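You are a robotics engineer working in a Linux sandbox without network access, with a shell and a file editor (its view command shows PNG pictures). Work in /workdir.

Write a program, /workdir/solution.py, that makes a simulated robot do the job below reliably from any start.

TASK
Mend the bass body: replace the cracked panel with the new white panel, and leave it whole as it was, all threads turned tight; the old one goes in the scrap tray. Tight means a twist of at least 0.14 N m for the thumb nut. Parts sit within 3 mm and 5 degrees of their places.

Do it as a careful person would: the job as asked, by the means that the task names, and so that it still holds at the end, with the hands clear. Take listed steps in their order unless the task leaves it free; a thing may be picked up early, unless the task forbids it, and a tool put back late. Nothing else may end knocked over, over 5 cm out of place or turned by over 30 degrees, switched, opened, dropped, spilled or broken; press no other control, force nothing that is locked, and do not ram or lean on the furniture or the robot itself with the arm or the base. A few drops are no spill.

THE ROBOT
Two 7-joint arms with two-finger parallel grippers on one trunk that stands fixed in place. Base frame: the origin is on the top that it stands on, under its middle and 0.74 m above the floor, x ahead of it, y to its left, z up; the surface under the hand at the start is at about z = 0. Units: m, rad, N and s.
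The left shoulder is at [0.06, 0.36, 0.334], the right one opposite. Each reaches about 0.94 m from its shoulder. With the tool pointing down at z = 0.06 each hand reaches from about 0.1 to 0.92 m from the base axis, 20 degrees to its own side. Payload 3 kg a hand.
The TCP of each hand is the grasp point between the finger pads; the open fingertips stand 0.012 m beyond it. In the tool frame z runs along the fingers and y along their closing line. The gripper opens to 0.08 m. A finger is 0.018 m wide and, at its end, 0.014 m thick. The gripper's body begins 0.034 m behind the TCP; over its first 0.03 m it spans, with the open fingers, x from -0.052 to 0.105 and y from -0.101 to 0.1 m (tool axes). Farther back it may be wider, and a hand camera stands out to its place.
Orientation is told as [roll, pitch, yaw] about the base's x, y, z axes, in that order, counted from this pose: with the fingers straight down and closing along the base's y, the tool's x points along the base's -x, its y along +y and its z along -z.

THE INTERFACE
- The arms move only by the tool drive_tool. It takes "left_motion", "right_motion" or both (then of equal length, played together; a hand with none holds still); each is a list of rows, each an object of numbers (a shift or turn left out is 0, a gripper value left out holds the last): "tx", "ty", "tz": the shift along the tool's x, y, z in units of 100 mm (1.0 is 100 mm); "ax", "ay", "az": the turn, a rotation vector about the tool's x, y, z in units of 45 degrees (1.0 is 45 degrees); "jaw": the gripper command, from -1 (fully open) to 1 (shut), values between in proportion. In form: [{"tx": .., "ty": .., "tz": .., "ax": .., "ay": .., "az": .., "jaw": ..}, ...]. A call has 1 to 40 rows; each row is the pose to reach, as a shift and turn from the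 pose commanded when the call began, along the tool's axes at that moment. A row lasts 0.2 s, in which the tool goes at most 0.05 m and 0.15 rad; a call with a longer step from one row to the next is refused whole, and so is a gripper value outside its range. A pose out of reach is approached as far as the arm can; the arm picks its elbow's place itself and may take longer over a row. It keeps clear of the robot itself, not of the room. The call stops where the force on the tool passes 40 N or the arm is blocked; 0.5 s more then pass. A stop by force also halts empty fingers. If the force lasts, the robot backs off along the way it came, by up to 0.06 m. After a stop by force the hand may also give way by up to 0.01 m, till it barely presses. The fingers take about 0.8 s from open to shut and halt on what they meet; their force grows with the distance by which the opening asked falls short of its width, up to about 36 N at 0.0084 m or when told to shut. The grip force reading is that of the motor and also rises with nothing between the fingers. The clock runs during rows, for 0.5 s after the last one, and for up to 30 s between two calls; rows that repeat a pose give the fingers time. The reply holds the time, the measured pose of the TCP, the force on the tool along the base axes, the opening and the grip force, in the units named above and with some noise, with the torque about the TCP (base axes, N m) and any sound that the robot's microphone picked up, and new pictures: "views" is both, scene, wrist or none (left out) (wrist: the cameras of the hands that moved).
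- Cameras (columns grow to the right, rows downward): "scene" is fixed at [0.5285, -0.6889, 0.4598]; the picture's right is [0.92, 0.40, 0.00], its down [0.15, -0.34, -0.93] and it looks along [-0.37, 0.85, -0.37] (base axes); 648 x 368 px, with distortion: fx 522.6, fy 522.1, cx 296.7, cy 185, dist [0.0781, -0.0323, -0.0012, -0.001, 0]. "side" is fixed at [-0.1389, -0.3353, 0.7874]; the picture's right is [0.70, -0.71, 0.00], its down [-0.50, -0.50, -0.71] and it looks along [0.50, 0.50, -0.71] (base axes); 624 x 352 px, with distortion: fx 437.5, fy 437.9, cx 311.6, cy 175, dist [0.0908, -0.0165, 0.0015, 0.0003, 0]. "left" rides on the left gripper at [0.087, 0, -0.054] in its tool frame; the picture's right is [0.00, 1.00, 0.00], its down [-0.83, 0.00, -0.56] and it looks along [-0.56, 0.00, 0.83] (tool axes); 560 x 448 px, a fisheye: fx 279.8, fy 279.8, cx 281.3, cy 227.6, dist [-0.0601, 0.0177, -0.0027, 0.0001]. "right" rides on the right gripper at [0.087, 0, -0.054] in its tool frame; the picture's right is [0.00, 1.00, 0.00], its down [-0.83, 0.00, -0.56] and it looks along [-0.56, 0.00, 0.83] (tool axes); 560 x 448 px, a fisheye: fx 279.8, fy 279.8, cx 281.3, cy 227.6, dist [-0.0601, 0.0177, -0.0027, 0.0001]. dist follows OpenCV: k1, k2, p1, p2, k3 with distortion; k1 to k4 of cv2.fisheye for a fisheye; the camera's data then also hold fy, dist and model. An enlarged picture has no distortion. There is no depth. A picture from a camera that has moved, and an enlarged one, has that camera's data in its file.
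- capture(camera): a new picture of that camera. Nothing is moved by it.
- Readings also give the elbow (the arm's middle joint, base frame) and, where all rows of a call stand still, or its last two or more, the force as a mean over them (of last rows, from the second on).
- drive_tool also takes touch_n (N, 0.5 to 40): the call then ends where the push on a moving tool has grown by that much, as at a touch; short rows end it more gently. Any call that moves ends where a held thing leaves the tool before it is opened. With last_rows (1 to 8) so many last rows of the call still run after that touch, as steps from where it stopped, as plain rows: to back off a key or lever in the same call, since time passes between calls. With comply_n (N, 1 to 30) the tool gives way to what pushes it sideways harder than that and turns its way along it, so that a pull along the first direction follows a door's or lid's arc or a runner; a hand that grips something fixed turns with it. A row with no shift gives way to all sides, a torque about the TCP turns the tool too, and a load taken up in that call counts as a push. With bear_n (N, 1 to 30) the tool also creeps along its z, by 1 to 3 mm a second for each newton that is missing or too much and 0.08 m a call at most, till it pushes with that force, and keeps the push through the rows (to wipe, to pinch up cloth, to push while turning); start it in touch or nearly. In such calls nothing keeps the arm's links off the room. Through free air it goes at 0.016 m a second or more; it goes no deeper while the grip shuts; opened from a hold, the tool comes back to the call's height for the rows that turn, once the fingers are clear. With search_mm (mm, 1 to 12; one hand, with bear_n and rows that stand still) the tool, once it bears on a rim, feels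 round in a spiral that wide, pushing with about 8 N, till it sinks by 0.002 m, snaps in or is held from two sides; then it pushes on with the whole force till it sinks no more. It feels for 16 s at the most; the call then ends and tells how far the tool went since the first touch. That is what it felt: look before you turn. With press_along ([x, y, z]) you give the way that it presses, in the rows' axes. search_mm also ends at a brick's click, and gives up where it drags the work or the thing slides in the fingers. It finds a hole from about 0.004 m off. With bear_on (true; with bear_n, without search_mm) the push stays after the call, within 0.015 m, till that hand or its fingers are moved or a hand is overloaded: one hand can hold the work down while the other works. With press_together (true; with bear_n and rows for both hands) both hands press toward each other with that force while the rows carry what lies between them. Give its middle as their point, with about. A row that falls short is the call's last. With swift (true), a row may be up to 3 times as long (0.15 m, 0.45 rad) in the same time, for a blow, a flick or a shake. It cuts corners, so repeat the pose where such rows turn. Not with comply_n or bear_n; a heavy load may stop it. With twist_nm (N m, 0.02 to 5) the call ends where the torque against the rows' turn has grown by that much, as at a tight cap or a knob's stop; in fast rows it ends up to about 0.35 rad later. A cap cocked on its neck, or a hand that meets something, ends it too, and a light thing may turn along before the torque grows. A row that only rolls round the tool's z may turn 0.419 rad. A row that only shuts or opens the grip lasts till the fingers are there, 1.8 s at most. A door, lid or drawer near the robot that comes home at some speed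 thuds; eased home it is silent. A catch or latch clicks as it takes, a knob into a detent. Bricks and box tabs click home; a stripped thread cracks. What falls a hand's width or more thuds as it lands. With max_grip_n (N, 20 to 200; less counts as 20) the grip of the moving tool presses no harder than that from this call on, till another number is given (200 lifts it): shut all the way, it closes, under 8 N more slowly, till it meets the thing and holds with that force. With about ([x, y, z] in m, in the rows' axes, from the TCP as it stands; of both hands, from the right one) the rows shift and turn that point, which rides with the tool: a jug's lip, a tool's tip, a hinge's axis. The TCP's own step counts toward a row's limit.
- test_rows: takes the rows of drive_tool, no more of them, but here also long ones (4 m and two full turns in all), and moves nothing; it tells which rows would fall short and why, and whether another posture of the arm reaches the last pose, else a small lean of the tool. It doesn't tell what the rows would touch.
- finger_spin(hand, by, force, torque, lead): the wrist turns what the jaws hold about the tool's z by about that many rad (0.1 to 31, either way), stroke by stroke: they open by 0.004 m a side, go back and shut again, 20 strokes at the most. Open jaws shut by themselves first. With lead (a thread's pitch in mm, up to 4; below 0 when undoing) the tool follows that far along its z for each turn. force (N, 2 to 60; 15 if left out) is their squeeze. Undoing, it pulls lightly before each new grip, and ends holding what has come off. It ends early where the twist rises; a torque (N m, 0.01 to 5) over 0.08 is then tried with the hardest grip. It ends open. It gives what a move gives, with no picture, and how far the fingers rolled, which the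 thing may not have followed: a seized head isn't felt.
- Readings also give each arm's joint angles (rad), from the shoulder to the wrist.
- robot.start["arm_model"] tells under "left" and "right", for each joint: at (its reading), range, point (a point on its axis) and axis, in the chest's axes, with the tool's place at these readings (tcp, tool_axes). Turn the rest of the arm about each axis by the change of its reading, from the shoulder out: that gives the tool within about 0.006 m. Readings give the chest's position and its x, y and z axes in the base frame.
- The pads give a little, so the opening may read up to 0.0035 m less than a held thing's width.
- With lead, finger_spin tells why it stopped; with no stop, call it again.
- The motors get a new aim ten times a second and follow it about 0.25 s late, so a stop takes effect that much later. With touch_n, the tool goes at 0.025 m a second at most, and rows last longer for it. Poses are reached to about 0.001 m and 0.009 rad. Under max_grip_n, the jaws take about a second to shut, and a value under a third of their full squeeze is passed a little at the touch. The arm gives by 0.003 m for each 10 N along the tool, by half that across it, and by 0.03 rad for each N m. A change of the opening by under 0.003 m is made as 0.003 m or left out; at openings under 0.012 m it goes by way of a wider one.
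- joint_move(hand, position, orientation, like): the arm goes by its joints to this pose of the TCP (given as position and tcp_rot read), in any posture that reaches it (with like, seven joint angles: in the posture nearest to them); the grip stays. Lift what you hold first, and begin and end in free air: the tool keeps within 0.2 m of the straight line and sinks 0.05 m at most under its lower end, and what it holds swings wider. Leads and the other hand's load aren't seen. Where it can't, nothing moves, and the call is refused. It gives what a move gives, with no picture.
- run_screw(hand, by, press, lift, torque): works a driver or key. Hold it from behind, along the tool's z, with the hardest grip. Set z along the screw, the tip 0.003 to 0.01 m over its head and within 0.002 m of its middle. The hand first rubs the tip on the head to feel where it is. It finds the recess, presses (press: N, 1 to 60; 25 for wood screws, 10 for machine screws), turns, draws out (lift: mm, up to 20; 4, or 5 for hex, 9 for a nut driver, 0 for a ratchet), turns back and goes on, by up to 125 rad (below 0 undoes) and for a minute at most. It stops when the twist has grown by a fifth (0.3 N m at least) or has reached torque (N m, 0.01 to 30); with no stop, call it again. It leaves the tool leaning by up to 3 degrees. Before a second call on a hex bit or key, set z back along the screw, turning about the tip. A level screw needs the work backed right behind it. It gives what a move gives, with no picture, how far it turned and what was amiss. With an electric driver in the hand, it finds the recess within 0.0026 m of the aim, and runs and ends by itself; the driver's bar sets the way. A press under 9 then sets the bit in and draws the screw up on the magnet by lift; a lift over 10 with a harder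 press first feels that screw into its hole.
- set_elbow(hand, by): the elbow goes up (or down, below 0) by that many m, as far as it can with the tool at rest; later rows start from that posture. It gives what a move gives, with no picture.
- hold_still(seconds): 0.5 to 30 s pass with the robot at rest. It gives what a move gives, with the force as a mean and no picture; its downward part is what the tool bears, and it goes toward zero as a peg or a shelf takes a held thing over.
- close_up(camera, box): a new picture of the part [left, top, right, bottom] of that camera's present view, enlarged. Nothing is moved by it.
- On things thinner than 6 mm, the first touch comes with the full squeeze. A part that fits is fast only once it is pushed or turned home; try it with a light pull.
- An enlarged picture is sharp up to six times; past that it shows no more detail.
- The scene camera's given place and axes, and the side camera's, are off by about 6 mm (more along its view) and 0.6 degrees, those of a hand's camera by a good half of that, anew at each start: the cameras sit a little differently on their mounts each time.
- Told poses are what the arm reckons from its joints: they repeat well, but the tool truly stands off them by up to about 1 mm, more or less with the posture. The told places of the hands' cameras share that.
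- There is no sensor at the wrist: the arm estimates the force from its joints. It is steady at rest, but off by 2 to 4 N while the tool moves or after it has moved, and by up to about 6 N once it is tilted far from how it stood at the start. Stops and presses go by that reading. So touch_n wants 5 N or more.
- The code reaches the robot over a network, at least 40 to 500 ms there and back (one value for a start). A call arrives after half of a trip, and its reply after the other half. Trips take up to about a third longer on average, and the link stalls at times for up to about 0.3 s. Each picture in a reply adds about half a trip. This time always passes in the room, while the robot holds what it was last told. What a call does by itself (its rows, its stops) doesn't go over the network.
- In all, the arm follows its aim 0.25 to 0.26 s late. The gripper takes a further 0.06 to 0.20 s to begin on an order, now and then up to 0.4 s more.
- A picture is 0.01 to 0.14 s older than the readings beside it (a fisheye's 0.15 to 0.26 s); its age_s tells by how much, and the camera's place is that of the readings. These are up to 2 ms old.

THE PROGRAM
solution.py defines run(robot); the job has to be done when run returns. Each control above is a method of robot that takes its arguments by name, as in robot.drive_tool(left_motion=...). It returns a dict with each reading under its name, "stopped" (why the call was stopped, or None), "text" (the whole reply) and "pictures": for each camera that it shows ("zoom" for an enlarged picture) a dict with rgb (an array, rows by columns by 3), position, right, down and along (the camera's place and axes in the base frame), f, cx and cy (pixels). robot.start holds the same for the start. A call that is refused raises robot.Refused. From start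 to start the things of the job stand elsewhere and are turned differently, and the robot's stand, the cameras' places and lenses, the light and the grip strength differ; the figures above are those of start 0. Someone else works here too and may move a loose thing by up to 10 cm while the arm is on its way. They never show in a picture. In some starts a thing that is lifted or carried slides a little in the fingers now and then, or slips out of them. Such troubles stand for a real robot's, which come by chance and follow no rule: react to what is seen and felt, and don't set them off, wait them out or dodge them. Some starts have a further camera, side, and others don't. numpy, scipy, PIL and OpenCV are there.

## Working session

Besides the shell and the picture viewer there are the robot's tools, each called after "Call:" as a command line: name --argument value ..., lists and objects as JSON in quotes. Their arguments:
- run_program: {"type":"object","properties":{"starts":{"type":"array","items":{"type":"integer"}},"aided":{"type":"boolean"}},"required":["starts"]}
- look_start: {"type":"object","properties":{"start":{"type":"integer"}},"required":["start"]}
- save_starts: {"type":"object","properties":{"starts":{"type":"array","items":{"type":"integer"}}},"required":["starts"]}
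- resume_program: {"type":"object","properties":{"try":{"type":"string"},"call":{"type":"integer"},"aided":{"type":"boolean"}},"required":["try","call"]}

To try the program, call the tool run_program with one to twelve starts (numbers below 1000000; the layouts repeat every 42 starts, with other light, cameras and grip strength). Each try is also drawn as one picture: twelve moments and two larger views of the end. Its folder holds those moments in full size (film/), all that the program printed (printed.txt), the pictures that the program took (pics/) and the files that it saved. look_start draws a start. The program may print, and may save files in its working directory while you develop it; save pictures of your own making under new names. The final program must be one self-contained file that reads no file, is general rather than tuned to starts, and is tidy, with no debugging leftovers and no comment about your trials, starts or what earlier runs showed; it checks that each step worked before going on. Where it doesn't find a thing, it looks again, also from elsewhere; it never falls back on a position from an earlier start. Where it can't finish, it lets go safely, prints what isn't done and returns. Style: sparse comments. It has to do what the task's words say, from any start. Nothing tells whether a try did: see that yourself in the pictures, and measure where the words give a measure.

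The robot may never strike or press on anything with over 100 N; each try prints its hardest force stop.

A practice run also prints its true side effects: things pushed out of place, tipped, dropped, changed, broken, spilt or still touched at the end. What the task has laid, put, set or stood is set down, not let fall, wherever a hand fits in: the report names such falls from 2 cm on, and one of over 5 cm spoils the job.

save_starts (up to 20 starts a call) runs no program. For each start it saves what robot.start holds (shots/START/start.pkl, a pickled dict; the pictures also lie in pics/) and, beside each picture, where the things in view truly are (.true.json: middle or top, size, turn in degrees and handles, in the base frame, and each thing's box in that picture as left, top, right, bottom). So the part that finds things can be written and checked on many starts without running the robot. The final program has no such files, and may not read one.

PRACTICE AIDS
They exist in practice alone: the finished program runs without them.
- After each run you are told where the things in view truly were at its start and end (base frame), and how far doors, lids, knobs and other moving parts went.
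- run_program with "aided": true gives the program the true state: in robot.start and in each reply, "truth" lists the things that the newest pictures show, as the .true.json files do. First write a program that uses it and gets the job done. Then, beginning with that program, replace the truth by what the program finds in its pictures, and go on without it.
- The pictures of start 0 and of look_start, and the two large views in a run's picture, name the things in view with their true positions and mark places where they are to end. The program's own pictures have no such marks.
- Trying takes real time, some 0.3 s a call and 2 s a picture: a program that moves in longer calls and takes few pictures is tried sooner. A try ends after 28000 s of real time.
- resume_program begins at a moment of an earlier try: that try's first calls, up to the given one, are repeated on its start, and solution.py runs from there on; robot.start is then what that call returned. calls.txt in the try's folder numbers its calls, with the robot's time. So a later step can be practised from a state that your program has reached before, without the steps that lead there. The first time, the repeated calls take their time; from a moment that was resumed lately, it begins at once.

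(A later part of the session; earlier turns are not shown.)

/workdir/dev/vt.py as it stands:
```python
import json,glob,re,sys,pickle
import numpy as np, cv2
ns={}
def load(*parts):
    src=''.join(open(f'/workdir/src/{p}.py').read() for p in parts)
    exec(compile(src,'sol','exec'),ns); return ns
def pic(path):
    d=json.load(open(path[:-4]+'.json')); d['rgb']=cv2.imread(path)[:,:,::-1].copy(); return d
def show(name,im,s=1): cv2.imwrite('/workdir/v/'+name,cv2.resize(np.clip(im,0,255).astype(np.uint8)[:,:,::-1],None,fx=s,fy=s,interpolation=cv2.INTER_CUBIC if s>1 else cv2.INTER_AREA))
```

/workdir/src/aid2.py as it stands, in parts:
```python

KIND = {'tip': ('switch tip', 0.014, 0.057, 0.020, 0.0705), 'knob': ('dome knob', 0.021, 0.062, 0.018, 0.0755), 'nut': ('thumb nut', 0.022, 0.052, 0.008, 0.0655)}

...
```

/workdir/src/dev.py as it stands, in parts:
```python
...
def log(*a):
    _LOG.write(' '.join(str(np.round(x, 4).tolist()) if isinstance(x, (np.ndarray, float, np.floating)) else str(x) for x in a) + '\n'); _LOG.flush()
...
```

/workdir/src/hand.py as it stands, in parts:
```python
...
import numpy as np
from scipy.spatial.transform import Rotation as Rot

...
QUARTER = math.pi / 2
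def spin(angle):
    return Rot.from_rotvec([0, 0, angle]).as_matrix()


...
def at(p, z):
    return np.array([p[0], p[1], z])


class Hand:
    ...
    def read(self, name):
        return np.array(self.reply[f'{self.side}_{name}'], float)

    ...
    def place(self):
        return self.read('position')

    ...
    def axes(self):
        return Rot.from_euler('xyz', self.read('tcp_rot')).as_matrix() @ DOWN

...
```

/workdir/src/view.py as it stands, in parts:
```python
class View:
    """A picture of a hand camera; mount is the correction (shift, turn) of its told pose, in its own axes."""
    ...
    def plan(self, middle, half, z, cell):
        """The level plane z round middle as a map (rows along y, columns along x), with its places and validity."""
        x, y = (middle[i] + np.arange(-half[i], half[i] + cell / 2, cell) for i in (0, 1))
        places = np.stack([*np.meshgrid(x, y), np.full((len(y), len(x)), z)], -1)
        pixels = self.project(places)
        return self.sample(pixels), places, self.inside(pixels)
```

```bash
cd /workdir; cat runs/019_start8/log.txt | cut -c1-900 | sed 's/{.touch_n.*} stopped.*//'
```

```text
  #1 t113.8 l drive_ [0.2541, -0.1372, 0.0756] -1.569 F [-2.2, 8.7, 18.7] Mz 0.1 op 0.0195 43.1 {'touch_n': 24, 'views': 'wrist'}  
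TXT ["left joints allow a turn about the tool's z of: [4.014, -2.967]"] [([0.254, -0.137, 0.072], -90.0)]
  #2 t115.4 l hold_s [0.2541, -0.1372, 0.0755] -1.569 F [-2.1, 8.6, 18.5] Mz 0.1 op 0.0195 43.0 {'seconds': 1}  
TXT [] [([0.254, -0.137, 0.072], -90.0)]
  #3 t116.9 l drive_ [0.254, -0.1372, 0.0758] -1.569 F [-0.5, 0.7, 0.5] Mz 0.18 op 0.0335 0.1   
TXT ["left joints allow a turn about the tool's z of: [4.014, -2.967]"] [([0.254, -0.137, 0.072], -88.0)]
  #4 t118.5 l hold_s [0.2541, -0.1372, 0.0759] -1.569 F [-0.4, 0.6, 0.5] Mz 0.18 op 0.0335 0.1 {'seconds': 1}  
TXT [] [([0.254, -0.137, 0.072], -88.0)]
  #5 t119.5 l drive_ [0.2541, -0.1372, 0.0759] -1.569 F [-0.5, 0.8, 0.5] Mz 0.19 op 0.0335 0.1 {'views': 'wrist'}  
TXT ["left joints allow a turn about the tool's z of: [4.014, -2.967]"] [([0.254, -0.137, 0.072], -88.0)]
  #6 t120.5 l drive_ [0.2541, -0.1373, 0.078] -1.569 F [-1.1, -0.4, 0.9] Mz 0.06 op 0.0335 0.1 {'views': 'wrist'}  
TXT ["left joints allow a turn about the tool's z of: [4.014, -2.967]"] [([0.254, -0.137, 0.072], -88.0)]
  #7 t121.5 l drive_ [0.254, -0.1374, 0.076] -1.569 F [-1.7, 0.0, 0.4] Mz 0.06 op 0.0335 0.1   
  #8 t122.5 l drive_ [0.254, -0.1374, 0.076] -1.569 F [-1.6, 0.0, 0.5] Mz 0.07 op 0.0195 42.6   
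  #9 t124.2 l drive_ [0.2541, -0.1377, 0.0747] -1.571 F [-0.4, -0.3, 1.4] Mz 0.06 op 0.0195 42.4 
TXT ["left joints allow a turn about the tool's z of: [4.014, -2.967]", 'heard: snap', "stopped in row 6 (left hand): the force on the tool changed by as much as was asked; the commanded pose now lies on the row's line, as far along as the tool got"] [([0.254, -0.137, 0.071], -88.0)]
  #10 t125.8 l hold_s [0.2541, -0.1377, 0.0747] -1.569 F [-0.7, 0.3, 1.4] Mz 0.08 op 0.0195 42.9 {'seconds': 1}  
TXT [] [([0.254, -0.137, 0.071], -88.0)]
  #11 t126.8 l drive_ [0.2541, -0.1377, 0.0748] -1.567 F [-0.8, 0.1, 1.4] Mz 0.12 op 0.0195 42.7   
TXT ["left joints allow a turn about the tool's z of: [4.014, -2.967]"] [([0.254, -0.137, 0.071], -88.0)]
  #12 t127.8 l drive_ [0.2542, -0.1378, 0.0748] -1.567 F [-0.6, -0.2, 2.1] Mz 0.06 op 0.0335 0.1   
TXT ["left joints allow a turn about the tool's z of: [4.014, -2.967]"] [([0.254, -0.137, 0.071], -88.0)]
  #13 t128.8 l drive_ [0.2543, -0.1375, 0.0847] -1.567 F [-1.4, -0.7, 0.8] Mz -0.03 op 0.0335 0.0 {'views': 'wrist'}  
TXT ["left joints allow a turn about the tool's z of: [4.014, -2.967]"] [([0.254, -0.137, 0.071], -88.0)]
{'stopped': None, 'text': "left hand would fall short: row 2, 3 (row 2: the arm would meet the robot's body; short by 0.24 m and 0.0 rad; another posture of the arm reaches the last pose)", 'left hand would fall short': "row 2, 3 (row 2: the arm would meet the robot's body; short by 0.24 m and 0.0 rad; another posture of the arm reaches the last pose)", 'truth': [{'name': 'white panel', 'centre': [0.223, 0.175, 0.012], 'size': [0.192, 0.042, 0.008], 'yaw': -90.0, 'tilt': 0, 'foot_top_z': [0.008, 0.016]}, {'name': 'thumb nut', 'centre': [0.254, -0.041, 0.056], 'size': [0.022, 0.021, 0.008], 'yaw': -90.0, 'tilt': 0, 'foot_top_z':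 [0.052, 0.06]}, {'name': 'dome knob', 'centre': [0.254, -0.041, 0.071], 'size': [0.021, 0.021, 0.018], 'yaw': -90.0, 'tilt': 0, 'foot_top_z': [0.062, 0.08]}, {'name': 'thumb nut', 'centre': [0.254, -0.089, 0.056], 'size': [0.022, 0.021, 0.008], 'yaw': -90.0, 'tilt
```

```bash
cd /workdir; cat > dev/col.py <<'E'
import sys; sys.path.insert(0,'/workdir/dev')
from vt import *
globals().update(load('hand','view'))
import collections
C=collections.defaultdict(list)
for d in sorted(glob.glob('runs/018_start*')):
    s=int(d.split('start')[1]); T={}
    for f in glob.glob(f'shots/{s}/pics/*.true.json'):
        for t in json.load(open(f))['things']:
            if 'centre' in t: T[t['name']]=t
    P=np.array(T['cracked panel']['centre']) if 'cracked panel' in T else np.array(T['bass body']['centre'])+[-.095,.077,.01]
    L=sorted(glob.glob(d+'/pics/*_left.png'))[1:]; R=sorted(glob.glob(d+'/pics/*_right.png'))[1]
    def col(f,p,r=0.002):
        v=View(pic(f),np.zeros(6)); im,_,ok=v.plan(p,(r,r),p[2],r/2); return np.median(im.reshape(-1,3),0)
    W=np.array(T['white panel']['centre']); Tr=np.array(T['scrap tray']['centre'])
    S={'mustard':col(L[0],at(P+[0.012,0.047,0],.052)),'teal':col(L[0],at(P+[0.12,0.06,0],.044),.02),'wood':col(L[0],at(P+[-0.12,0.06,0],0),.015),'mat':col(L[0],at(P+[-0.055,0.135,0],0),.004),
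       'knob':col(L[0],at(P+[0,0.072,0],.078)),'tip':col(L[1],at(P+[0,-0.072,0],.068),.001),'white':col(R,at(W,.016),.006),'red':col(R,at(Tr,.004),.02),'woodR':col(R,at(W+[0.0,-0.115,0],0),.008)}
    for k,c in S.items():
        l=np.log(c+4); C[k].append([l.mean(),l[0]-l[1],l[1]-l[2]])
for k,v in C.items():
    v=np.array(v); print(k.ljust(8),'mean',v.mean(0).round(2),'min',v.min(0).round(2),'max',v.max(0).round(2))
for a,b in (('mustard','teal'),('mustard','wood'),('tip','teal'),('white','woodR'),('red','woodR'),('knob','mat')):
    v=np.array(C[a])-np.array(C[b]); print(a,b,v.mean(0).round(2),v.std(0).round(2))
E
python3 dev/col.py; ls runs/016_start0/pics | grep png | sed -n '36,62p' | tr '\n' ' '
```

```text
mustard  mean [4.35 0.25 0.76] min [4.15 0.21 0.67] max [4.56 0.28 0.85]
teal     mean [ 4.54 -0.33  0.1 ] min [ 4.33 -0.41  0.06] max [ 4.79 -0.27  0.16]
wood     mean [4.54 0.28 0.52] min [4.28 0.23 0.44] max [4.8  0.31 0.61]
mat      mean [3.94 0.04 0.13] min [3.67 0.   0.07] max [4.17 0.1  0.18]
knob     mean [3.35 0.11 0.22] min [2.94 0.05 0.15] max [3.78 0.17 0.33]
tip      mean [3.96 0.63 1.48] min [3.71 0.58 1.23] max [4.15 0.69 1.75]
white    mean [5.15 0.05 0.18] min [ 4.95 -0.03  0.12] max [5.36 0.1  0.24]
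red      mean [3.94 1.1  0.35] min [3.66 1.   0.24] max [4.19 1.14 0.44]
woodR    mean [4.54 0.26 0.49] min [4.32 0.19 0.42] max [4.79 0.31 0.58]
mustard teal [-0.19  0.58  0.66] [0.08 0.04 0.04]
mustard wood [-0.19 -0.03  0.25] [0.14 0.01 0.05]
tip teal [-0.59  0.96  1.38] [0.13 0.06 0.19]
white woodR [ 0.61 -0.21 -0.31] [0.05 0.01 0.02]
red woodR [-0.6   0.84 -0.14] [0.05 0.02 0.02]
knob mat [-0.59  0.07  0.09] [0.14 0.03 0.05]
322_left.png 406_left.png 410_left.png 412_left.png 417_left.png 421_right.png 422_right.png 424_right.png 433_right.png 435_right.png 437_right.png 438_right.png 440_right.png 441_right.png 446_right.png 448_right.png 457_right.png 459_right.png 463_right.png 465_right.png 467_right.png 470_right.png 476_left.png 484_left.png 488_left.png 564_left.png 568_left.png 
```

```bash
cd /workdir; cat > src/view.py <<'E'


# Colours are [log brightness, log red/green, log green/blue].
TEAL = np.array([4.54, -0.33, 0.10])


class Shape:
    """A convex solid about its middle, with its colour and that colour's spread."""

    def __init__(self, name, points, colour, spread):
        self.name, self.points = name, np.asarray(points, float)
        self.colour, self.spread = np.array(colour), np.array(spread)
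        self.half = self.points.max(0)
        self.round = self.half[0] < 0.02

    def likeness(self, tones):
        return np.exp(-0.5 * np.sum(((tones - self.colour) / self.spread) ** 2, -1))


def turned(profile):
    """Points of a solid of revolution from (radius, height) pairs in mm."""
    a = np.linspace(0, 2 * math.pi, 40, endpoint=False)
    return np.array([[r * math.cos(t), r * math.sin(t), z] for r, z in profile for t in a]) / 1000


def slab(length, width, height, corner):
    """Points of a box with rounded upright edges, sizes in mm."""
    ring = [[math.copysign(length / 2 - corner, math.cos(t)) + corner * math.cos(t),
             math.copysign(width / 2 - corner, math.sin(t)) + corner * math.sin(t)]
            for k in range(4) for t in k * QUARTER + np.linspace(0.001, QUARTER - 0.001, 6)]
    return np.array([[x, y, z] for x, y in ring for z in (-height / 2, height / 2)]) / 1000


OLD_PANEL = Shape('cracked panel', slab(192, 42, 8, 8), [4.35, 0.25, 0.80], [0.45, 0.12, 0.16])
NEW_PANEL = Shape('white panel', slab(192, 42, 8, 8), [5.10, 0.05, 0.20], [0.35, 0.10, 0.14])
TRAY = Shape('scrap tray', slab(240, 100, 25, 10), [3.90, 1.10, 0.35], [0.60, 0.30, 0.25])
TIP = Shape('switch tip', turned([(7, -10), (7, 4), (6.3, 7), (4.2, 9.2), (0, 10)]), [3.96, 0.66, 1.48], [0.6, 0.18, 0.5])
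KNOB = Shape('dome knob', turned([(10.5, -9), (10.5, 6), (9.3, 7.6), (5, 8.7), (0, 9)]), [3.10, 0.10, 0.20], [0.45, 0.3, 0.3])
NUT = Shape('thumb nut', turned([(10.8, -4), (10.8, 4)]), [3.90, 0.25, 1.05], [0.7, 0.25, 0.4])


class Thing:
    """A shape at a pose. sure is the share of its outline that the last fit found."""

    def __init__(self, shape, place, axes=None):
        self.shape, self.place = shape, np.array(place, float)
        self.axes = np.eye(3) if axes is None else np.array(axes)
        self.sure = 0.0

    @property
    def yaw(self):
        return math.atan2(self.axes[1, 0], self.axes[0, 0])

    def point(self, *local):
        return self.place + self.axes @ local

    def shifted(self, change):
        return Thing(self.shape, self.place + change[:3], Rot.from_rotvec(change[3:]).as_matrix() @ self.axes)


def tones(rgb):
    log = np.log(rgb + 4.0)
    return np.stack([log.mean(-1), log[..., 0] - log[..., 1], log[..., 1] - log[..., 2]], -1)


class View:
    """A picture of a hand camera. mount corrects its told pose: a shift and a turn in its own axes."""

    def __init__(self, picture, mount):
        self.rgb = np.asarray(picture['rgb'], np.float32)
        self.told = np.array(picture['position'], float)
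        u, _, v = np.linalg.svd(np.array([picture['right'], picture['down'], picture['along']], float).T)
        self.told_axes = u @ v
        self.focal = np.array([picture['f'], picture.get('fy', picture['f'])])
        self.centre = np.array([picture['cx'], picture['cy']])
        self.dist = picture['dist'] if picture.get('model') == 'fisheye' else None
        self.set_mount(mount)
        all_tones = tones(self.rgb[::4, ::4]).reshape(-1, 3)
        teal = all_tones[(all_tones[:, 1] < -0.18) & (all_tones[:, 0] > 3.6)]
        self.cast = np.clip(np.median(teal, 0) - TEAL, [-0.4, -0.08, -0.08], [0.4, 0.08, 0.08]) if len(teal) > 300 else 0

    def set_mount(self, mount):
        self.eye = self.told + self.told_axes @ mount[:3]
        self.axes = self.told_axes @ Rot.from_rotvec(mount[3:]).as_matrix()

    def project(self, points):
        c = (points - self.eye) @ self.axes
        if self.dist is None:
            return self.centre + self.focal * c[..., :2] / np.maximum(c[..., 2:], 1e-6)
        r = np.hypot(c[..., 0], c[..., 1]) + 1e-12
        a = np.minimum(np.arctan2(r, c[..., 2]), 1.6)
        bent = a * np.polyval([*self.dist[::-1], 1.0], a * a)
        return self.centre + self.focal * c[..., :2] * (bent / r)[..., None]

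    def shows(self, points):
        """Which points lie in the picture, and above the fingers that fill its lower part."""
        c, pixels = (points - self.eye) @ self.axes, self.project(points)
        inside = np.all((pixels > 4) & (pixels < np.array(self.rgb.shape[1::-1]) - 5), -1)
        return inside & (c[..., 1] < 0.26 * c[..., 2]) & (c[..., 2] > 0.55 * np.linalg.norm(c, axis=-1))

    def sample(self, pixels):
        return cv2.remap(self.rgb, pixels.astype(np.float32), None, cv2.INTER_LINEAR, borderMode=cv2.BORDER_REPLICATE)

    def plan(self, middle, half, z, cell):
        """The level plane z about middle as a map: colours, places, and which cells are shown."""
        x, y = (middle[i] + np.arange(-half[i], half[i] + cell / 2, cell) for i in (0, 1))
        places = np.stack([*np.meshgrid(x, y), np.full((len(y), len(x)), z)], -1)
        return self.sample(self.project(places)), places, self.shows(places)

    def outline(self, thing):
        """Points of the thing's silhouette (its own axes), their pixels and outward normals."""
        local = thing.shape.points
        rays = local @ thing.axes.T + thing.place - self.eye
        ahead = np.mean(rays / np.linalg.norm(rays, axis=1, keepdims=True), 0)
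        across = np.linalg.svd(ahead[None])[2][1:]
        flat = rays @ across.T / np.maximum(rays @ ahead, 1e-4)[:, None]
        ring = local[cv2.convexHull(np.float32(flat * 1000), returnPoints=False)[:, 0]]
        ring = np.vstack([ring, ring[:1]])
        way = np.r_[0, np.cumsum(np.linalg.norm(np.diff(ring, axis=0), axis=1))]
        stops = np.linspace(0, way[-1], 70 if thing.shape.round else 200, endpoint=False)
        points, before, after = (np.stack([np.interp(stops + d, way, ring[:, i], period=way[-1]) for i in range(3)], 1)
                                 for d in (0, -0.0005, 0.0005))
        pixels, a, b = (self.project(p @ thing.axes.T + thing.place) for p in (points, before, after))
        normals = (b - a)[:, ::-1] * [1, -1]
        normals /= np.linalg.norm(normals, axis=1, keepdims=True) + 1e-9
        normals *= np.sign(np.sum(normals * (pixels - pixels.mean(0))))
        keep = self.shows(points @ thing.axes.T + thing.place)
        return points[keep], pixels[keep], normals[keep]

    def edges(self, thing, reach):
        """Where the picture has the thing's edge, within reach pixels of its outline."""
        points, pixels, normals = self.outline(thing)
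        if len(points) == 0:
            return points, pixels, normals, 0
        steps = np.arange(-reach - 3, reach + 3.1, 0.5)
        lines = pixels[:, None] + steps[:, None] * normals[:, None]
        along = normals[:, None, ::-1] * [1, -1]
        rgb = sum(self.sample(lines + d * along) for d in (-1, 0, 1)) / 3
        slope = np.linalg.norm(rgb[:, 8:-4] - rgb[:, 4:-8], axis=-1)
        inner, outer = (thing.shape.likeness(tones(part) - self.cast)
                        for part in ((rgb[:, :-12] + rgb[:, 2:-10]) / 2, (rgb[:, 12:] + rgb[:, 10:-2]) / 2))
        score = slope * np.sqrt(inner) * np.clip(1.2 - outer / (inner + 1e-6), 0.1, 1)
        score *= np.exp(-0.5 * (steps[6:-6] / reach) ** 2)
        rows, last = np.arange(len(points)), slope.shape[1] - 2
        best = np.clip(score.argmax(1), 1, last)
        good = score[rows, best] > 4
        for _ in range(2):
            best = np.clip(best + np.stack([slope[rows, best + d] for d in (-1, 0, 1)]).argmax(0) - 1, 1, last)
        low, top, high = (slope[rows, best + d] for d in (-1, 0, 1))
        good &= (top >= low) & (top >= high)
        offset = steps[6:-6][best] + 0.25 * (high - low) / np.maximum(2 * top - low - high, 1e-6)
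        return points[good], (pixels + offset[:, None] * normals)[good], normals[good], len(points)


# How far a pose may be off, in shift and turn (base axes); zero holds it.
UPRIGHT = np.array([0.01, 0.01, 0, 0, 0, 0])
LEVEL = np.array([0.01, 0.01, 0, 0, 0, 0.1])
MOUNT_PLAY = np.array([0.003, 0.003, 0.003, 0.008, 0.008, 0.008])


def fit(views, things, play, mount=None, reaches=(9, 5, 3, 2)):
    """Move the things (and the camera's mount, if given) till their outlines lie on the pictures' edges."""
    play = np.vstack([np.broadcast_to(play, (len(things), 6)), MOUNT_PLAY * (mount is not None), np.full(6, 0.0)])
    play[-1, :len(things)] = 0.4
    free, change = play > 0, np.zeros_like(play)

    def posed():
        if mount is not None:
            for view in views:
                view.set_mount(mount + change[-2])
        return [thing.shifted(c) for thing, c in zip(things, change)]

    def misses(found):
        now = posed()
        return [np.sum((view.project(points @ now[k].axes.T + now[k].place) - pixels) * normals, 1) + change[-1, k]
                for view, k, (points, pixels, normals, _) in found]

    def residuals(x, found):
        change[free] = x * play[free]
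        return np.concatenate([*misses(found), 0.5 * x])

    for reach in reaches:
        found = [(view, k, view.edges(thing, reach)) for k, thing in enumerate(posed()) for view in views]
        best = least_squares(residuals, change[free] / play[free], args=(found,), loss='cauchy',
                             f_scale=0.2 * reach, max_nfev=20, xtol=1e-4, ftol=1e-4)
        residuals(best.x, found)
    result, hits, seen = posed(), np.zeros(len(things)), np.zeros(len(things))
    for miss, (_, k, edges) in zip(misses(found), found):
        hits[k] += np.sum(np.abs(miss) < 1)
        seen[k] += edges[3]
    for k, thing in enumerate(result):
        thing.sure = hits[k] / max(seen[k], 50)
        thing.swell = change[-1, k]  #DEV
    return result if mount is None else (result, mount + change[-2])


def search(view, shape, middle, half, z, count=1):
    """The likeliest level poses of a shape at height z about middle, best first."""
    cell = 0.0015 if shape.round else 0.003
    rgb, places, shown = view.plan(middle, np.add(half, shape.half[0] + 0.01), z, cell)
    like = np.float32(np.sqrt(shape.likeness(tones(rgb) - view.cast)) * shown)
    n = int((shape.half[0] + 0.025) / cell)
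    x, y = np.meshgrid(*[np.arange(-n, n + 1) * cell] * 2)
    best, turn = np.full(like.shape, -1.0), np.zeros(like.shape)
    for yaw in [0.0] if shape.round else np.arange(0, math.pi, math.pi / 48):
        u, v = x * math.cos(yaw) + y * math.sin(yaw), y * math.cos(yaw) - x * math.sin(yaw)
        out = np.hypot(x, y) - shape.half[0] if shape.round else np.maximum(abs(u) - shape.half[0], abs(v) - shape.half[1])
        core, rim = out < 0, (out > 0.003) & (out < 0.012)
        score = cv2.filter2D(like, -1, np.float32(core / core.sum() - rim / rim.sum()), borderType=cv2.BORDER_CONSTANT)
        turn[score > best] = yaw
        best = np.maximum(best, score)
    found = []
    for _ in range(count):
        i = np.unravel_index(best.argmax(), best.shape)
        if best[i] < 0.2:
            break
        found.append(Thing(shape, places[i], spin(turn[i])))
        found[-1].sure = best[i]
        best[np.linalg.norm(places - places[i], axis=-1) < 2 * shape.half[1]] = -1
    return found
E
sed -i 's/^from scipy.spatial.transform/from scipy.optimize import least_squares\nfrom scipy.spatial.transform/' src/hand.py
cat >> dev/vt.py <<'E'
def draw(v,things,s=3,box=None,edges=True):
    im=cv2.resize(np.clip(v.rgb,0,255).astype(np.uint8),None,fx=s,fy=s,interpolation=cv2.INTER_CUBIC)
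    allp=[]
    for t in things:
        _,px,_=v.outline(t); allp.append(px)
        for p in px: cv2.circle(im,tuple(np.int32(((p+.5)*s-.5)*16)),14,(255,0,255),-1,cv2.LINE_AA,4)
        if edges:
            for p in v.edges(t,2)[1]: cv2.circle(im,tuple(np.int32(((p+.5)*s-.5)*16)),14,(0,255,0),-1,cv2.LINE_AA,4)
    if box is not None:
        c=v.project(things[0].place); x,y=np.clip(c-box,0,np.array(v.rgb.shape[1::-1])-2*box).astype(int); im=im[y*s:(y+2*box)*s,x*s:(x+2*box)*s]
    return im
def start_truth(s):
    T={}
    for f in glob.glob(f'/workdir/shots/{s%42}/pics/*.true.json'):
        for t in json.load(open(f))['things']:
            if 'centre' in t: T[t['name']]=t
    P=np.array(T['bass body']['centre'])+[-.095,.077,.01]
    return T,P
E
cat > dev/v1.py <<'E'
import sys,time; sys.path.insert(0,'/workdir/dev')
from vt import *
globals().update(load('hand','view'))
np.set_printoptions(precision=2,suppress=True,linewidth=200)
for s in (0,3,7,10,13,29):
    d=f'runs/015_start{s}/pics/'; T,P=start_truth(s)
    Z=np.zeros(6); t0=time.time()
    Ls=sorted(glob.glob(d+'*_left.png'))[1:]; Rs=sorted(glob.glob(d+'*_right.png'))[1:]
    v=View(pic(Ls[0]),Z)
    c=search(v,OLD_PANEL,[0.3,-0.08],(0.25,0.25),0.05,3)
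    print(s,'coarse',[((k.place-P)[:2]*1000).round().tolist()+[round(math.degrees(k.yaw)),round(k.sure,2)] for k in c],round(time.time()-t0,2))
    p=c[0]; p.place[2]=0.048
    p,=fit([v],[p],LEVEL)
    for nm,fs in (('L',Ls[1:5]),('L3',Ls[1:4]),('R',Rs[1:4])):
        vs=[View(pic(f),Z) for f in fs]
        (q,),m=fit(vs,[p],LEVEL,Z,reaches=(16,12,8,5,3,2))
        print('  ',nm,(q.place-P)*1000,round(math.degrees(q.yaw),2),round(q.sure,2),round(q.swell,2),'mount',m*1000,round(time.time()-t0,2))
        if nm=='L':
            ts=[Thing(KNOB,at(q.point(u,0,0),.071)) for u in (-.024,.024,.072)]+[Thing(TIP,at(q.point(-.072,0,0),.067))]
            r=fit(vs,ts,UPRIGHT+[0,0,0.003,0,0,0])
            print('      ',*[f'{(a.place-b.place)*1000} {a.sure:.2f} {a.swell:.2f} |' for a,b in zip(r,ts)])
            for f in Ls[5:7]:
                k,=fit([View(pic(f),m)],[q],LEVEL); print('       single',(k.place-q.place)*1000,round(math.degrees(k.yaw),2),round(k.sure,2))
            if s==0: show('m.png',np.hstack([draw(v,[q]+r,4)[30*4:330*4,210*4:340*4] for v in vs[:1]]+[draw(vs[1],[q]+r,4)[160*4:260*4,125*4:425*4].transpose(1,0,2)]))
E
python3 dev/v1.py
```

```text
0 coarse [[-4.0, 1.0, 90, np.float64(0.68)], [-4.0, -41.0, 90, np.float64(0.51)], [-4.0, 43.0, 90, np.float64(0.43)]] 0.93
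   L [-0.39 -0.16  0.  ] 89.73 0.86 -0.04 mount [ 3.2   1.79  0.88  7.59 -2.19 -0.5 ] 1.38
       [ 0.08  0.18 -0.95] 0.92 0.77 | [ 0.06  0.15 -0.89] 0.90 0.85 | [ 0.05 -0.09 -0.91] 0.86 0.52 | [-0.07  0.22  0.83] 0.81 -0.28 |
       single [0.77 0.03 0.  ] 89.65 0.99
       single [-2.27  1.15  0.  ] 90.25 0.12
   L3 [-1.69 -0.01  0.  ] 89.81 0.31 -0.57 mount [ 1.61 -1.34  3.13 -0.05 -0.73 -1.93] 2.59
   R [ 0.16 -0.31  0.  ] 89.89 0.81 0.08 mount [-1.6   0.52  5.75  6.51  9.1   3.77] 2.85
3 coarse [[0.0, 0.0, 90, np.float64(0.74)], [0.0, -42.0, 90, np.float64(0.52)], [0.0, 42.0, 90, np.float64(0.48)]] 0.85
   L [-0.67 -2.46  0.  ] 64.61 0.21 0.08 mount [  38.79    3.61    4.19  -13.74 -244.61  367.68] 1.43
       [ 0.59  1.73 -3.3 ] 0.70 0.96 | [ 0.8   2.59 -3.35] 0.62 0.76 | [ 1.    3.32 -3.68] 0.70 0.51 | [ 1.77  1.64 -2.99] 0.57 -0.04 |
       single [ 2.96 -0.96  0.  ] 69.72 0.06
       single [-12.     5.94   0.  ] 61.46 0.36
   L3 [0.39 1.02 0.  ] 90.74 0.25 -0.91 mount [-4.15 -3.23  3.67 -1.08 26.85  1.87] 2.7
   R [-1.26  0.9   0.  ] 89.95 0.68 -1.25 mount [ 1.88 -3.4   5.93 10.8   6.98  0.35] 3.06
7 coarse [[-3.0, 0.0, 90, np.float64(0.63)], [-3.0, -42.0, 90, np.float64(0.47)], [-3.0, 54.0, 90, np.float64(0.41)]] 0.91
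   L [-0.66 -0.14  0.  ] 88.08 0.52 -1.1 mount [ 1.32 -1.17 -0.31  2.48  2.01 42.76] 1.31
       [-0.45  0.25 -5.21] 0.87 0.70 | [-0.2   0.05 -5.13] 0.89 0.77 | [-0.47 -0.38 -5.9 ] 0.70 0.35 | [-0.57  0.49 -5.04] 0.63 -0.31 |
       single [2.52 2.05 0.  ] 88.07 0.94
       single [4.24 2.54 0.  ] 87.98 0.29
   L3 [-0.93  0.23  0.  ] 92.42 0.3 -0.77 mount [  2.78  -1.76  -0.63  -0.16  -0.93 -49.87] 2.34
   R [-0.71  0.8   0.  ] 89.99 0.6 -1.47 mount [-1.48 -3.81 10.05  3.18  1.96  1.84] 2.77
10 coarse [[2.0, 0.0, 90, np.float64(0.61)], [2.0, -42.0, 90, np.float64(0.46)], [2.0, 54.0, 90, np.float64(0.41)]] 0.89
   L [0.36 0.45 0.  ] 91.48 0.48 -0.82 mount [-9.15 -2.16  2.59 -2.35 43.22  0.7 ] 1.52
       [-0.35  0.23 -4.87] 0.74 0.92 | [ 0.56 -0.01 -4.89] 0.70 0.75 | [ 0.48 -0.07 -6.32] 0.55 0.40 | [-0.53  0.34 -4.99] 0.73 -0.46 |
       single [-2.82  1.74  0.  ] 91.43 0.94
       single [ 5.47 -4.19  0.  ] 91.31 0.33
   L3 [0.29 2.3  0.  ] 90.08 0.27 -0.57 mount [-2.   -2.81  0.7  -2.55  1.45  1.95] 3.08
   R [-1.25  1.31  0.  ] 90.06 0.6 -0.27 mount [ 3.83  3.49  4.83 18.07 -3.49 -4.07] 3.61
13 coarse [[-2.0, -2.0, 90, np.float64(0.63)], [-2.0, -44.0, 90, np.float64(0.48)], [-2.0, 40.0, 90, np.float64(0.39)]] 0.98
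   L [-0.87  0.01  0.  ] 90.11 0.77 0.01 mount [ 0.55 -1.56 -0.94  2.58 -1.25 -1.85] 1.31
       [ 0.09 -0.09 -1.18] 0.93 0.85 | [-0.03 -0.01 -1.04] 0.89 0.78 | [ 0.06 -0.22 -1.08] 0.86 0.51 | [-0.05 -0.08  0.37] 0.72 -0.14 |
       single [-0.06  0.25  0.  ] 90.02 0.99
       single [-3.09 -1.09  0.  ] 91.02 0.11
   L3 [-2.46  0.14  0.  ] 90.01 0.7 -0.59 mount [-1.16 -3.09  1.62  3.48 -0.64  0.43] 2.25
   R [-1.58  0.39  0.  ] 90.2 0.67 -0.06 mount [-1.15  1.9   1.62 28.61  5.1   5.8 ] 2.54
29 coarse [[1.0, -1.0, 90, np.float64(0.65)], [1.0, -43.0, 90, np.float64(0.48)], [1.0, 41.0, 90, np.float64(0.41)]] 0.88
   L [ 0.07 -0.37  0.  ] 89.7 0.77 0.17 mount [-1.3  -2.23 -0.   -7.84 -0.37  2.87] 1.39
       [-0.01  0.01 -0.79] 0.94 0.91 | [-0.05  0.18 -0.95] 0.90 0.87 | [-0.06  0.21 -1.12] 0.83 0.66 | [-0.14 -0.01  0.75] 0.77 -0.14 |
       single [0.44 0.37 0.  ] 89.6 0.99
       single [-1.58  0.65  0.  ] 90.07 0.1
   L3 [-1.65 -0.26  0.  ] 89.45 0.7 -0.47 mount [-3.51 -2.8   2.65 -0.8   2.6   8.92] 2.6
   R [-0.36  0.06  0.  ] 89.62 0.86 -0.07 mount [ 2.65  2.13 -2.11  6.31  5.81  1.57] 3.0
```

View /workdir/v/m.png

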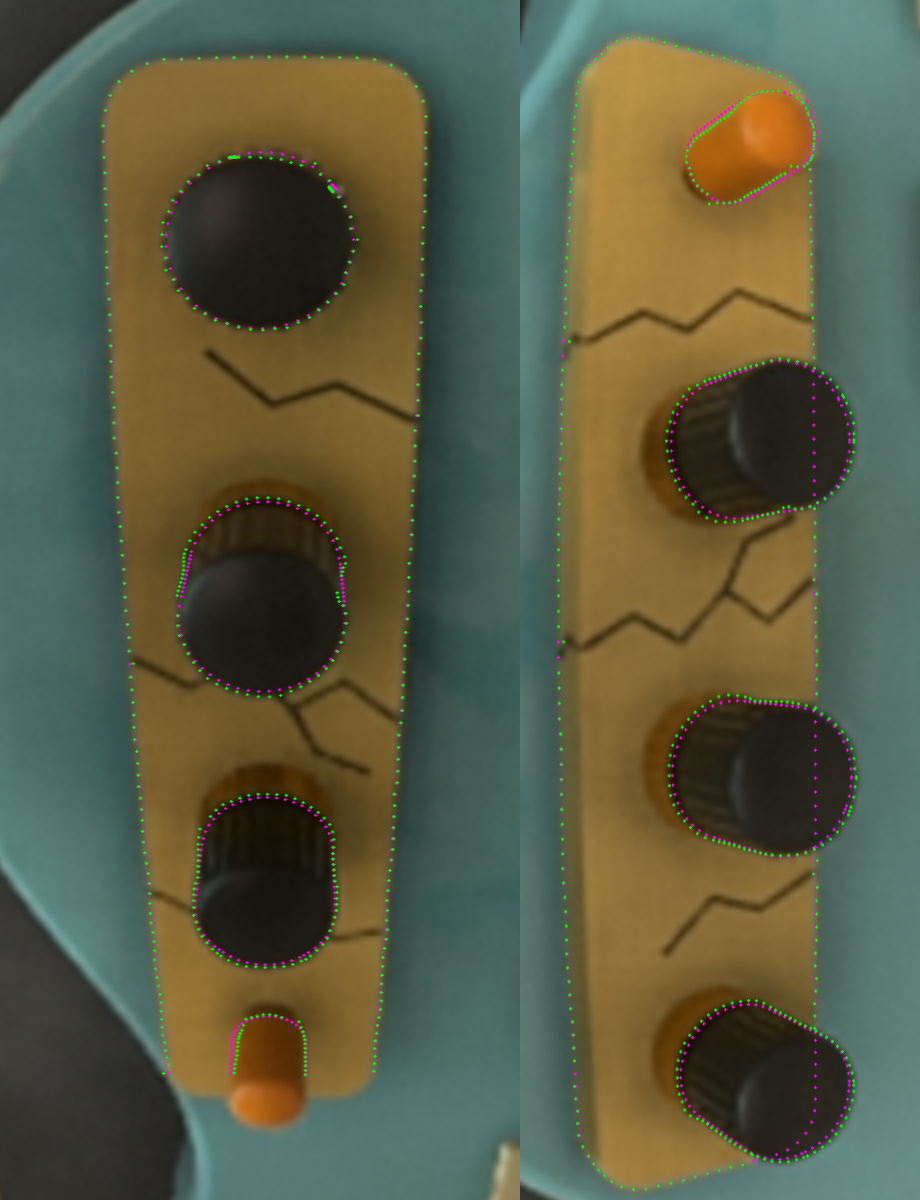

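```bash
cd /workdir; cat > dev/v2.py <<'E'
import sys,time; sys.path.insert(0,'/workdir/dev')
from vt import *
globals().update(load('hand','view'))
s=10;d=f'runs/015_start{s}/pics/'; T,P=start_truth(s);Z=np.zeros(6)
Ls=sorted(glob.glob(d+'*_left.png'))[1:]
p=Thing(OLD_PANEL,P,spin(QUARTER))
ims=[]
for f in Ls[2:5]+Ls[6:7]:
    v=View(pic(f),Z); q,=fit([v],[p],LEVEL+[0,0,0.005,0,0,0],reaches=(16,12,8,5,3,2)); print(q.place-P,q.sure,v.cast)
    ims.append(draw(v,[q],2,170))
show('m.png',np.vstack([np.hstack(ims[:2]),np.hstack(ims[2:])]),0.9)
E
python3 dev/v2.py
```

```text
[ 0.00086735  0.00251391 -0.00135579] 0.79 [-0.00590471  0.0586849   0.04458132]
[ 0.0018012  -0.00986524  0.00280141] 0.15 [-0.17609934  0.02461823  0.04550781]
[-0.00129652 -0.0006061   0.00025401] 0.8900523560209425 [-0.10399584  0.03576048  0.04609241]
[ 0.00607762 -0.00457825  0.00566695] 0.30386740331491713 [-0.11998562  0.03576048  0.05246868]
```

View /workdir/v/m.png

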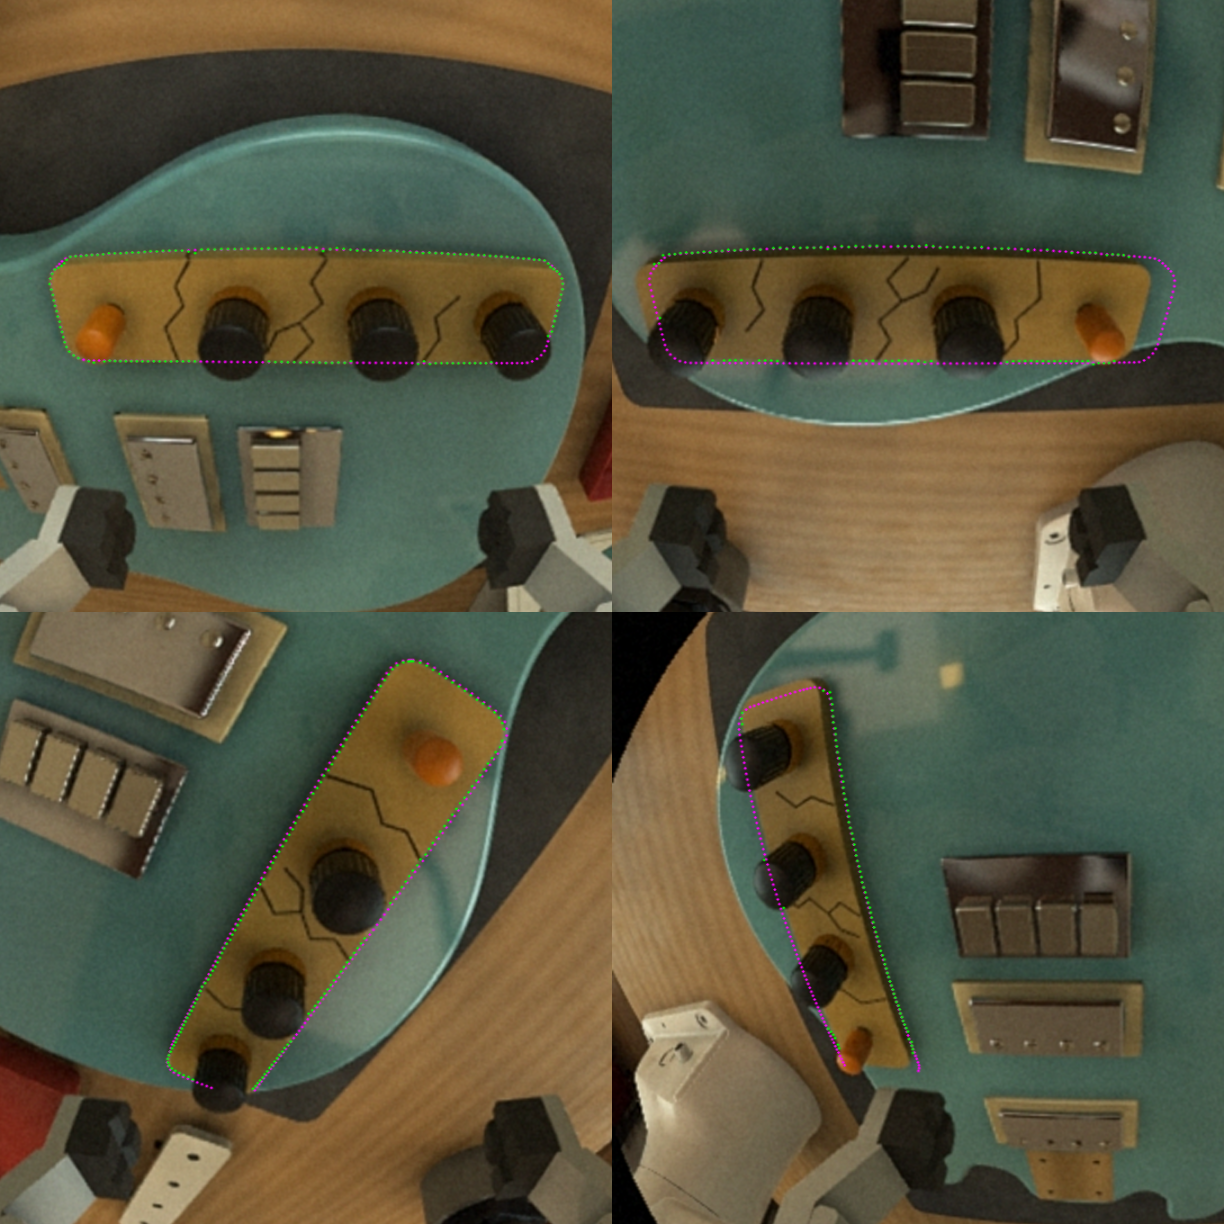

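```bash
cd /workdir; python3 - <<'E'
s=open('src/view.py').read()
s=s.replace("""        keep = self.shows(points @ thing.axes.T + thing.place)
""","""        keep = self.shows(points @ thing.axes.T + thing.place)
        if not thing.shape.round:
            keep &= points[:, 2] > thing.shape.half[2] - 0.0002  # glossy side faces give no clean edge
""")
a=s.index("    def residuals(x, found)"); b=s.index("    result, hits, seen")
s=s[:a]+'''    def residuals(x, found):
        change[free] = x * play[free]
        return np.concatenate(misses(found))

    x = np.zeros(free.sum())
    for reach in reaches:
        found = [(view, k, view.edges(thing, reach)) for k, thing in enumerate(posed()) for view in views]
        miss = residuals(x, found)
        slopes = np.stack([(residuals(x + d, found) - miss) / 0.01 for d in 0.01 * np.eye(len(x))], 1)
        step = np.zeros_like(x)
        for scale in np.array([1, 0.5, 0.3, 0.2, 0.2, 0.2]) * reach:
            weighted = slopes.T / (1 + ((miss + slopes @ step) / scale) ** 2) ** 2 / (0.5 * reach) ** 2
            step = -np.linalg.solve(weighted @ slopes + np.eye(len(x)), weighted @ miss + x)
        x += step
        residuals(x, found)
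'''+s[b:]
s=s.replace("turned([(10.5, -9), (10.5, 6), (9.3, 7.6), (5, 8.7), (0, 9)])","turned([(10.8, -9), (10.8, 5), (9.3, 6.8), (5, 8.4), (0, 9)])")
open('src/view.py','w').write(s)
E
sed -i '/^from scipy.optimize/d' src/hand.py; python3 dev/v1.py | grep -v coarse
```

```text
   L [-0.26 -0.17  0.  ] 89.9 0.82 0.09 mount [ 3.43  0.93  0.65  2.77 -2.28 -4.07] 0.92
       [ 0.11 -0.03 -0.86] 0.79 0.30 | [-0.1   0.17 -1.23] 0.77 0.33 | [-0.13  0.06 -1.42] 0.77 -0.01 | [-0.17 -0.05  0.49] 0.73 -0.14 |
       single [0.58 0.09 0.  ] 89.81 0.99
       single [-0.85  0.11  0.  ] 89.87 0.62
   L3 [-0.35 -0.13  0.  ] 89.87 0.82 0.1 mount [ 3.22  0.41  0.52  0.1  -1.68 -3.56] 1.49
   R [-0.06 -0.02  0.  ] 89.97 0.76 0.28 mount [ 0.51 -1.32  5.6  -3.53  1.65  0.86] 1.6
   L [0.49 0.28 0.  ] 90.0 0.81 0.18 mount [ 0.45 -1.05 -0.72 -4.56  0.76 -0.09] 0.88
       [ 0.02  0.14 -0.86] 0.75 0.34 | [-0.03 -0.11 -0.88] 0.78 0.22 | [-0.1  -0.21 -1.11] 0.79 -0.01 | [-0.01  0.16  0.82] 0.75 -0.19 |
       single [0.71 0.17 0.  ] 89.97 1.0
       single [-0.29 -0.13  0.  ] 90.07 0.61
   L3 [0.48 0.26 0.  ] 90.01 0.8 0.19 mount [ 0.43 -0.82 -0.68 -3.38  0.8  -0.11] 1.23
   R [-0.41  0.16  0.  ] 89.9 0.75 0.09 mount [ 1.06 -2.52  1.05  1.05  1.86  0.56] 1.34
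   L [-0.97 -0.14  0.  ] 90.15 0.81 0.07 mount [ 2.09  1.36 -4.33  4.35 -0.32 -1.62] 0.89
       [ 0.11  0.   -1.25] 0.75 0.30 | [ 0.04  0.02 -0.97] 0.80 0.36 | [-0.08 -0.22 -1.18] 0.78 -0.02 | [-0.17  0.08  0.5 ] 0.75 -0.10 |
       single [-0.26  0.26  0.  ] 90.11 0.99
       single [-0.66 -0.83  0.  ] 90.08 0.61
   L3 [-1.16 -0.09  0.  ] 90.13 0.81 0.07 mount [ 1.64  0.67 -4.37  1.06  0.95 -0.62] 1.33
   R [0.01 0.17 0.  ] 89.97 0.74 0.2 mount [-2.2  -2.11  4.76 -2.94 -3.23 -0.31] 1.51
   L [0.41 0.52 0.  ] 90.1 0.81 0.15 mount [-1.18  0.21 -1.51 -1.66 -2.46 -1.06] 1.27
       [-0.01 -0.02 -1.24] 0.73 0.30 | [ 0.    0.16 -0.95] 0.80 0.41 | [-0.1   0.06 -1.28] 0.77 0.06 | [-0.15  0.07  0.62] 0.79 -0.22 |
       single [ 0.21 -0.09  0.  ] 90.01 0.99
       single [-0.58 -0.39  0.  ] 89.97 0.61
   L3 [0.39 0.61 0.  ] 90.09 0.81 0.15 mount [-1.22  0.21 -1.61 -1.42 -2.4  -0.77] 1.81
   R [0.33 0.15 0.  ] 90.05 0.74 -0.04 mount [ 1.5   1.73  3.5  -3.14  1.02 -0.48] 1.92
   L [-0.88 -0.02  0.  ] 90.08 0.82 0.15 mount [ 0.51 -1.49 -1.14  2.27 -0.95 -1.15] 0.94
       [ 0.11 -0.03 -1.04] 0.76 0.41 | [-0.01 -0.09 -0.95] 0.76 0.24 | [ 0.08 -0.2  -1.05] 0.75 0.07 | [-0.07 -0.05  0.53] 0.71 -0.12 |
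       single [-0.01  0.15  0.  ] 90.0 0.99
       single [-0.24 -0.33  0.  ] 90.23 0.59
   L3 [-0.9  -0.01  0.  ] 90.05 0.81 0.16 mount [ 0.51 -1.89 -1.19  0.21 -0.98 -1.09] 1.3
   R [ 0.24 -0.63  0.  ] 90.37 0.74 0.11 mount [-1.48 -2.21  0.61 -5.32  2.43  2.76] 1.41
   L [ 0.06 -0.42  0.  ] 89.76 0.81 0.19 mount [-1.27 -1.72  0.01 -5.4  -0.15  0.76] 0.9
       [-0.02  0.06 -1.11] 0.75 0.19 | [-0.02  0.12 -0.88] 0.73 0.35 | [-0.13  0.1  -1.2 ] 0.72 0.12 | [-0.09  0.14  0.94] 0.74 -0.09 |
       single [0.35 0.29 0.  ] 89.7 0.99
       single [-0.42  0.25  0.  ] 89.74 0.59
   L3 [ 0.04 -0.49  0.  ] 89.76 0.81 0.19 mount [-1.32 -1.35  0.14 -3.6   0.06  0.81] 1.25
   R [-0.36  0.04  0.  ] 89.75 0.79 -0.12 mount [ 3.55  0.89 -2.16  0.62  2.68 -0.97] 1.37
```

```bash
cd /workdir; cat > dev/v3.py <<'E'
import sys,time; sys.path.insert(0,'/workdir/dev')
from vt import *
globals().update(load('hand','view'))
from scipy.optimize import least_squares
np.set_printoptions(precision=2,suppress=True,linewidth=200)
data=[]
for s in (0,3,7,10,13,29):
    d=f'runs/015_start{s}/pics/'; T,P=start_truth(s); Z=np.zeros(6)
    Ls=sorted(glob.glob(d+'*_left.png'))[1:]
    vs=[View(pic(f),Z) for f in Ls[1:5]]
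    (q,),m=fit(vs,[Thing(OLD_PANEL,P,spin(QUARTER))],LEVEL,Z,reaches=(16,12,8,5,3,2))
    data.append((vs+[View(pic(Ls[5]),m)],q,m))
def opt(shape,mk,x0,us,z):
    x=np.array(x0,float)
    for it in range(4):
        shape.points=turned(mk(x))
        obs=[]
        for vs,q,m in data:
            ts=fit(vs,[Thing(shape,at(q.point(u,0,0),z)) for u in us],UPRIGHT,reaches=(3,2))
            for t in ts:
                for v in vs:
                    _,px,n,_=v.edges(t,3)
                    if len(px): obs.append((v,t,px,n))
        def res(x):
            pts=turned(mk(x)); out=[]
            for v,t,px,n in obs:
                pr=v.project(pts+t.place); out.append((pr@n.T).max(0)-np.sum(px*n,1))
            return np.concatenate(out)
        r=least_squares(res,x,loss='cauchy',f_scale=0.4,diff_step=1e-3,max_nfev=15); x=r.x
        print(shape.name,x,np.median(np.abs(r.fun)).round(3))
opt(KNOB,lambda x:[(x[0],x[1]),(x[2],x[3]),(x[4],x[5]),(0,9)],[10.8,-9,10.8,5,7,7.8],(-.024,.024,.072),.071)
opt(TIP,lambda x:[(x[0],x[1]),(x[2],x[3]),(x[4],x[5]),(0,x[6])],[7,-10,7,5,5,8.5,10],(-.072,),.067)
E
python3 dev/v3.py; python3 - <<'E'
import cv2,numpy as np
a=[cv2.imread(f'/workdir/runs/{f}.png') for f in ('006_start0/pics/029_left','006_start0/pics/059_left','015_start0/pics/006_zoom')]
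print([i.shape for i in a])
import glob
f=sorted(glob.glob('/workdir/runs/016_start0/pics/*_left.png'))
ims=[cv2.resize(cv2.imread(f'/workdir/runs/016_start0/pics/{n}.png'),None,fx=.9,fy=.9) for n in ('417_left','435_right','463_right','465_right','476_left','568_left')]
cv2.imwrite('/workdir/v/m.png',np.vstack([np.hstack(ims[:3]),np.hstack(ims[3:])]))
E
```

```text
dome knob [ 10.78 -10.63  10.47   6.32   7.     7.8 ] 0.299
dome knob [ 10.94 -10.38  10.47   6.35   7.     7.8 ] 0.243
dome knob [ 11.01 -10.22  10.46   6.38   7.     7.8 ] 0.245
dome knob [ 11.04 -10.16  10.49   6.32   7.     7.8 ] 0.255
switch tip [  6.18 -12.74   6.69   6.6    6.34   7.18  10.  ] 0.423
switch tip [  5.94 -13.39   6.79   6.46   5.79   8.04  10.  ] 0.376
switch tip [  6.01 -13.28   6.86   6.31   5.79   8.04  10.  ] 0.374
switch tip [  6.03 -13.21   6.87   6.29   5.78   8.04  10.  ] 0.38
[(448, 560, 3), (448, 560, 3), (560, 560, 3)]
```

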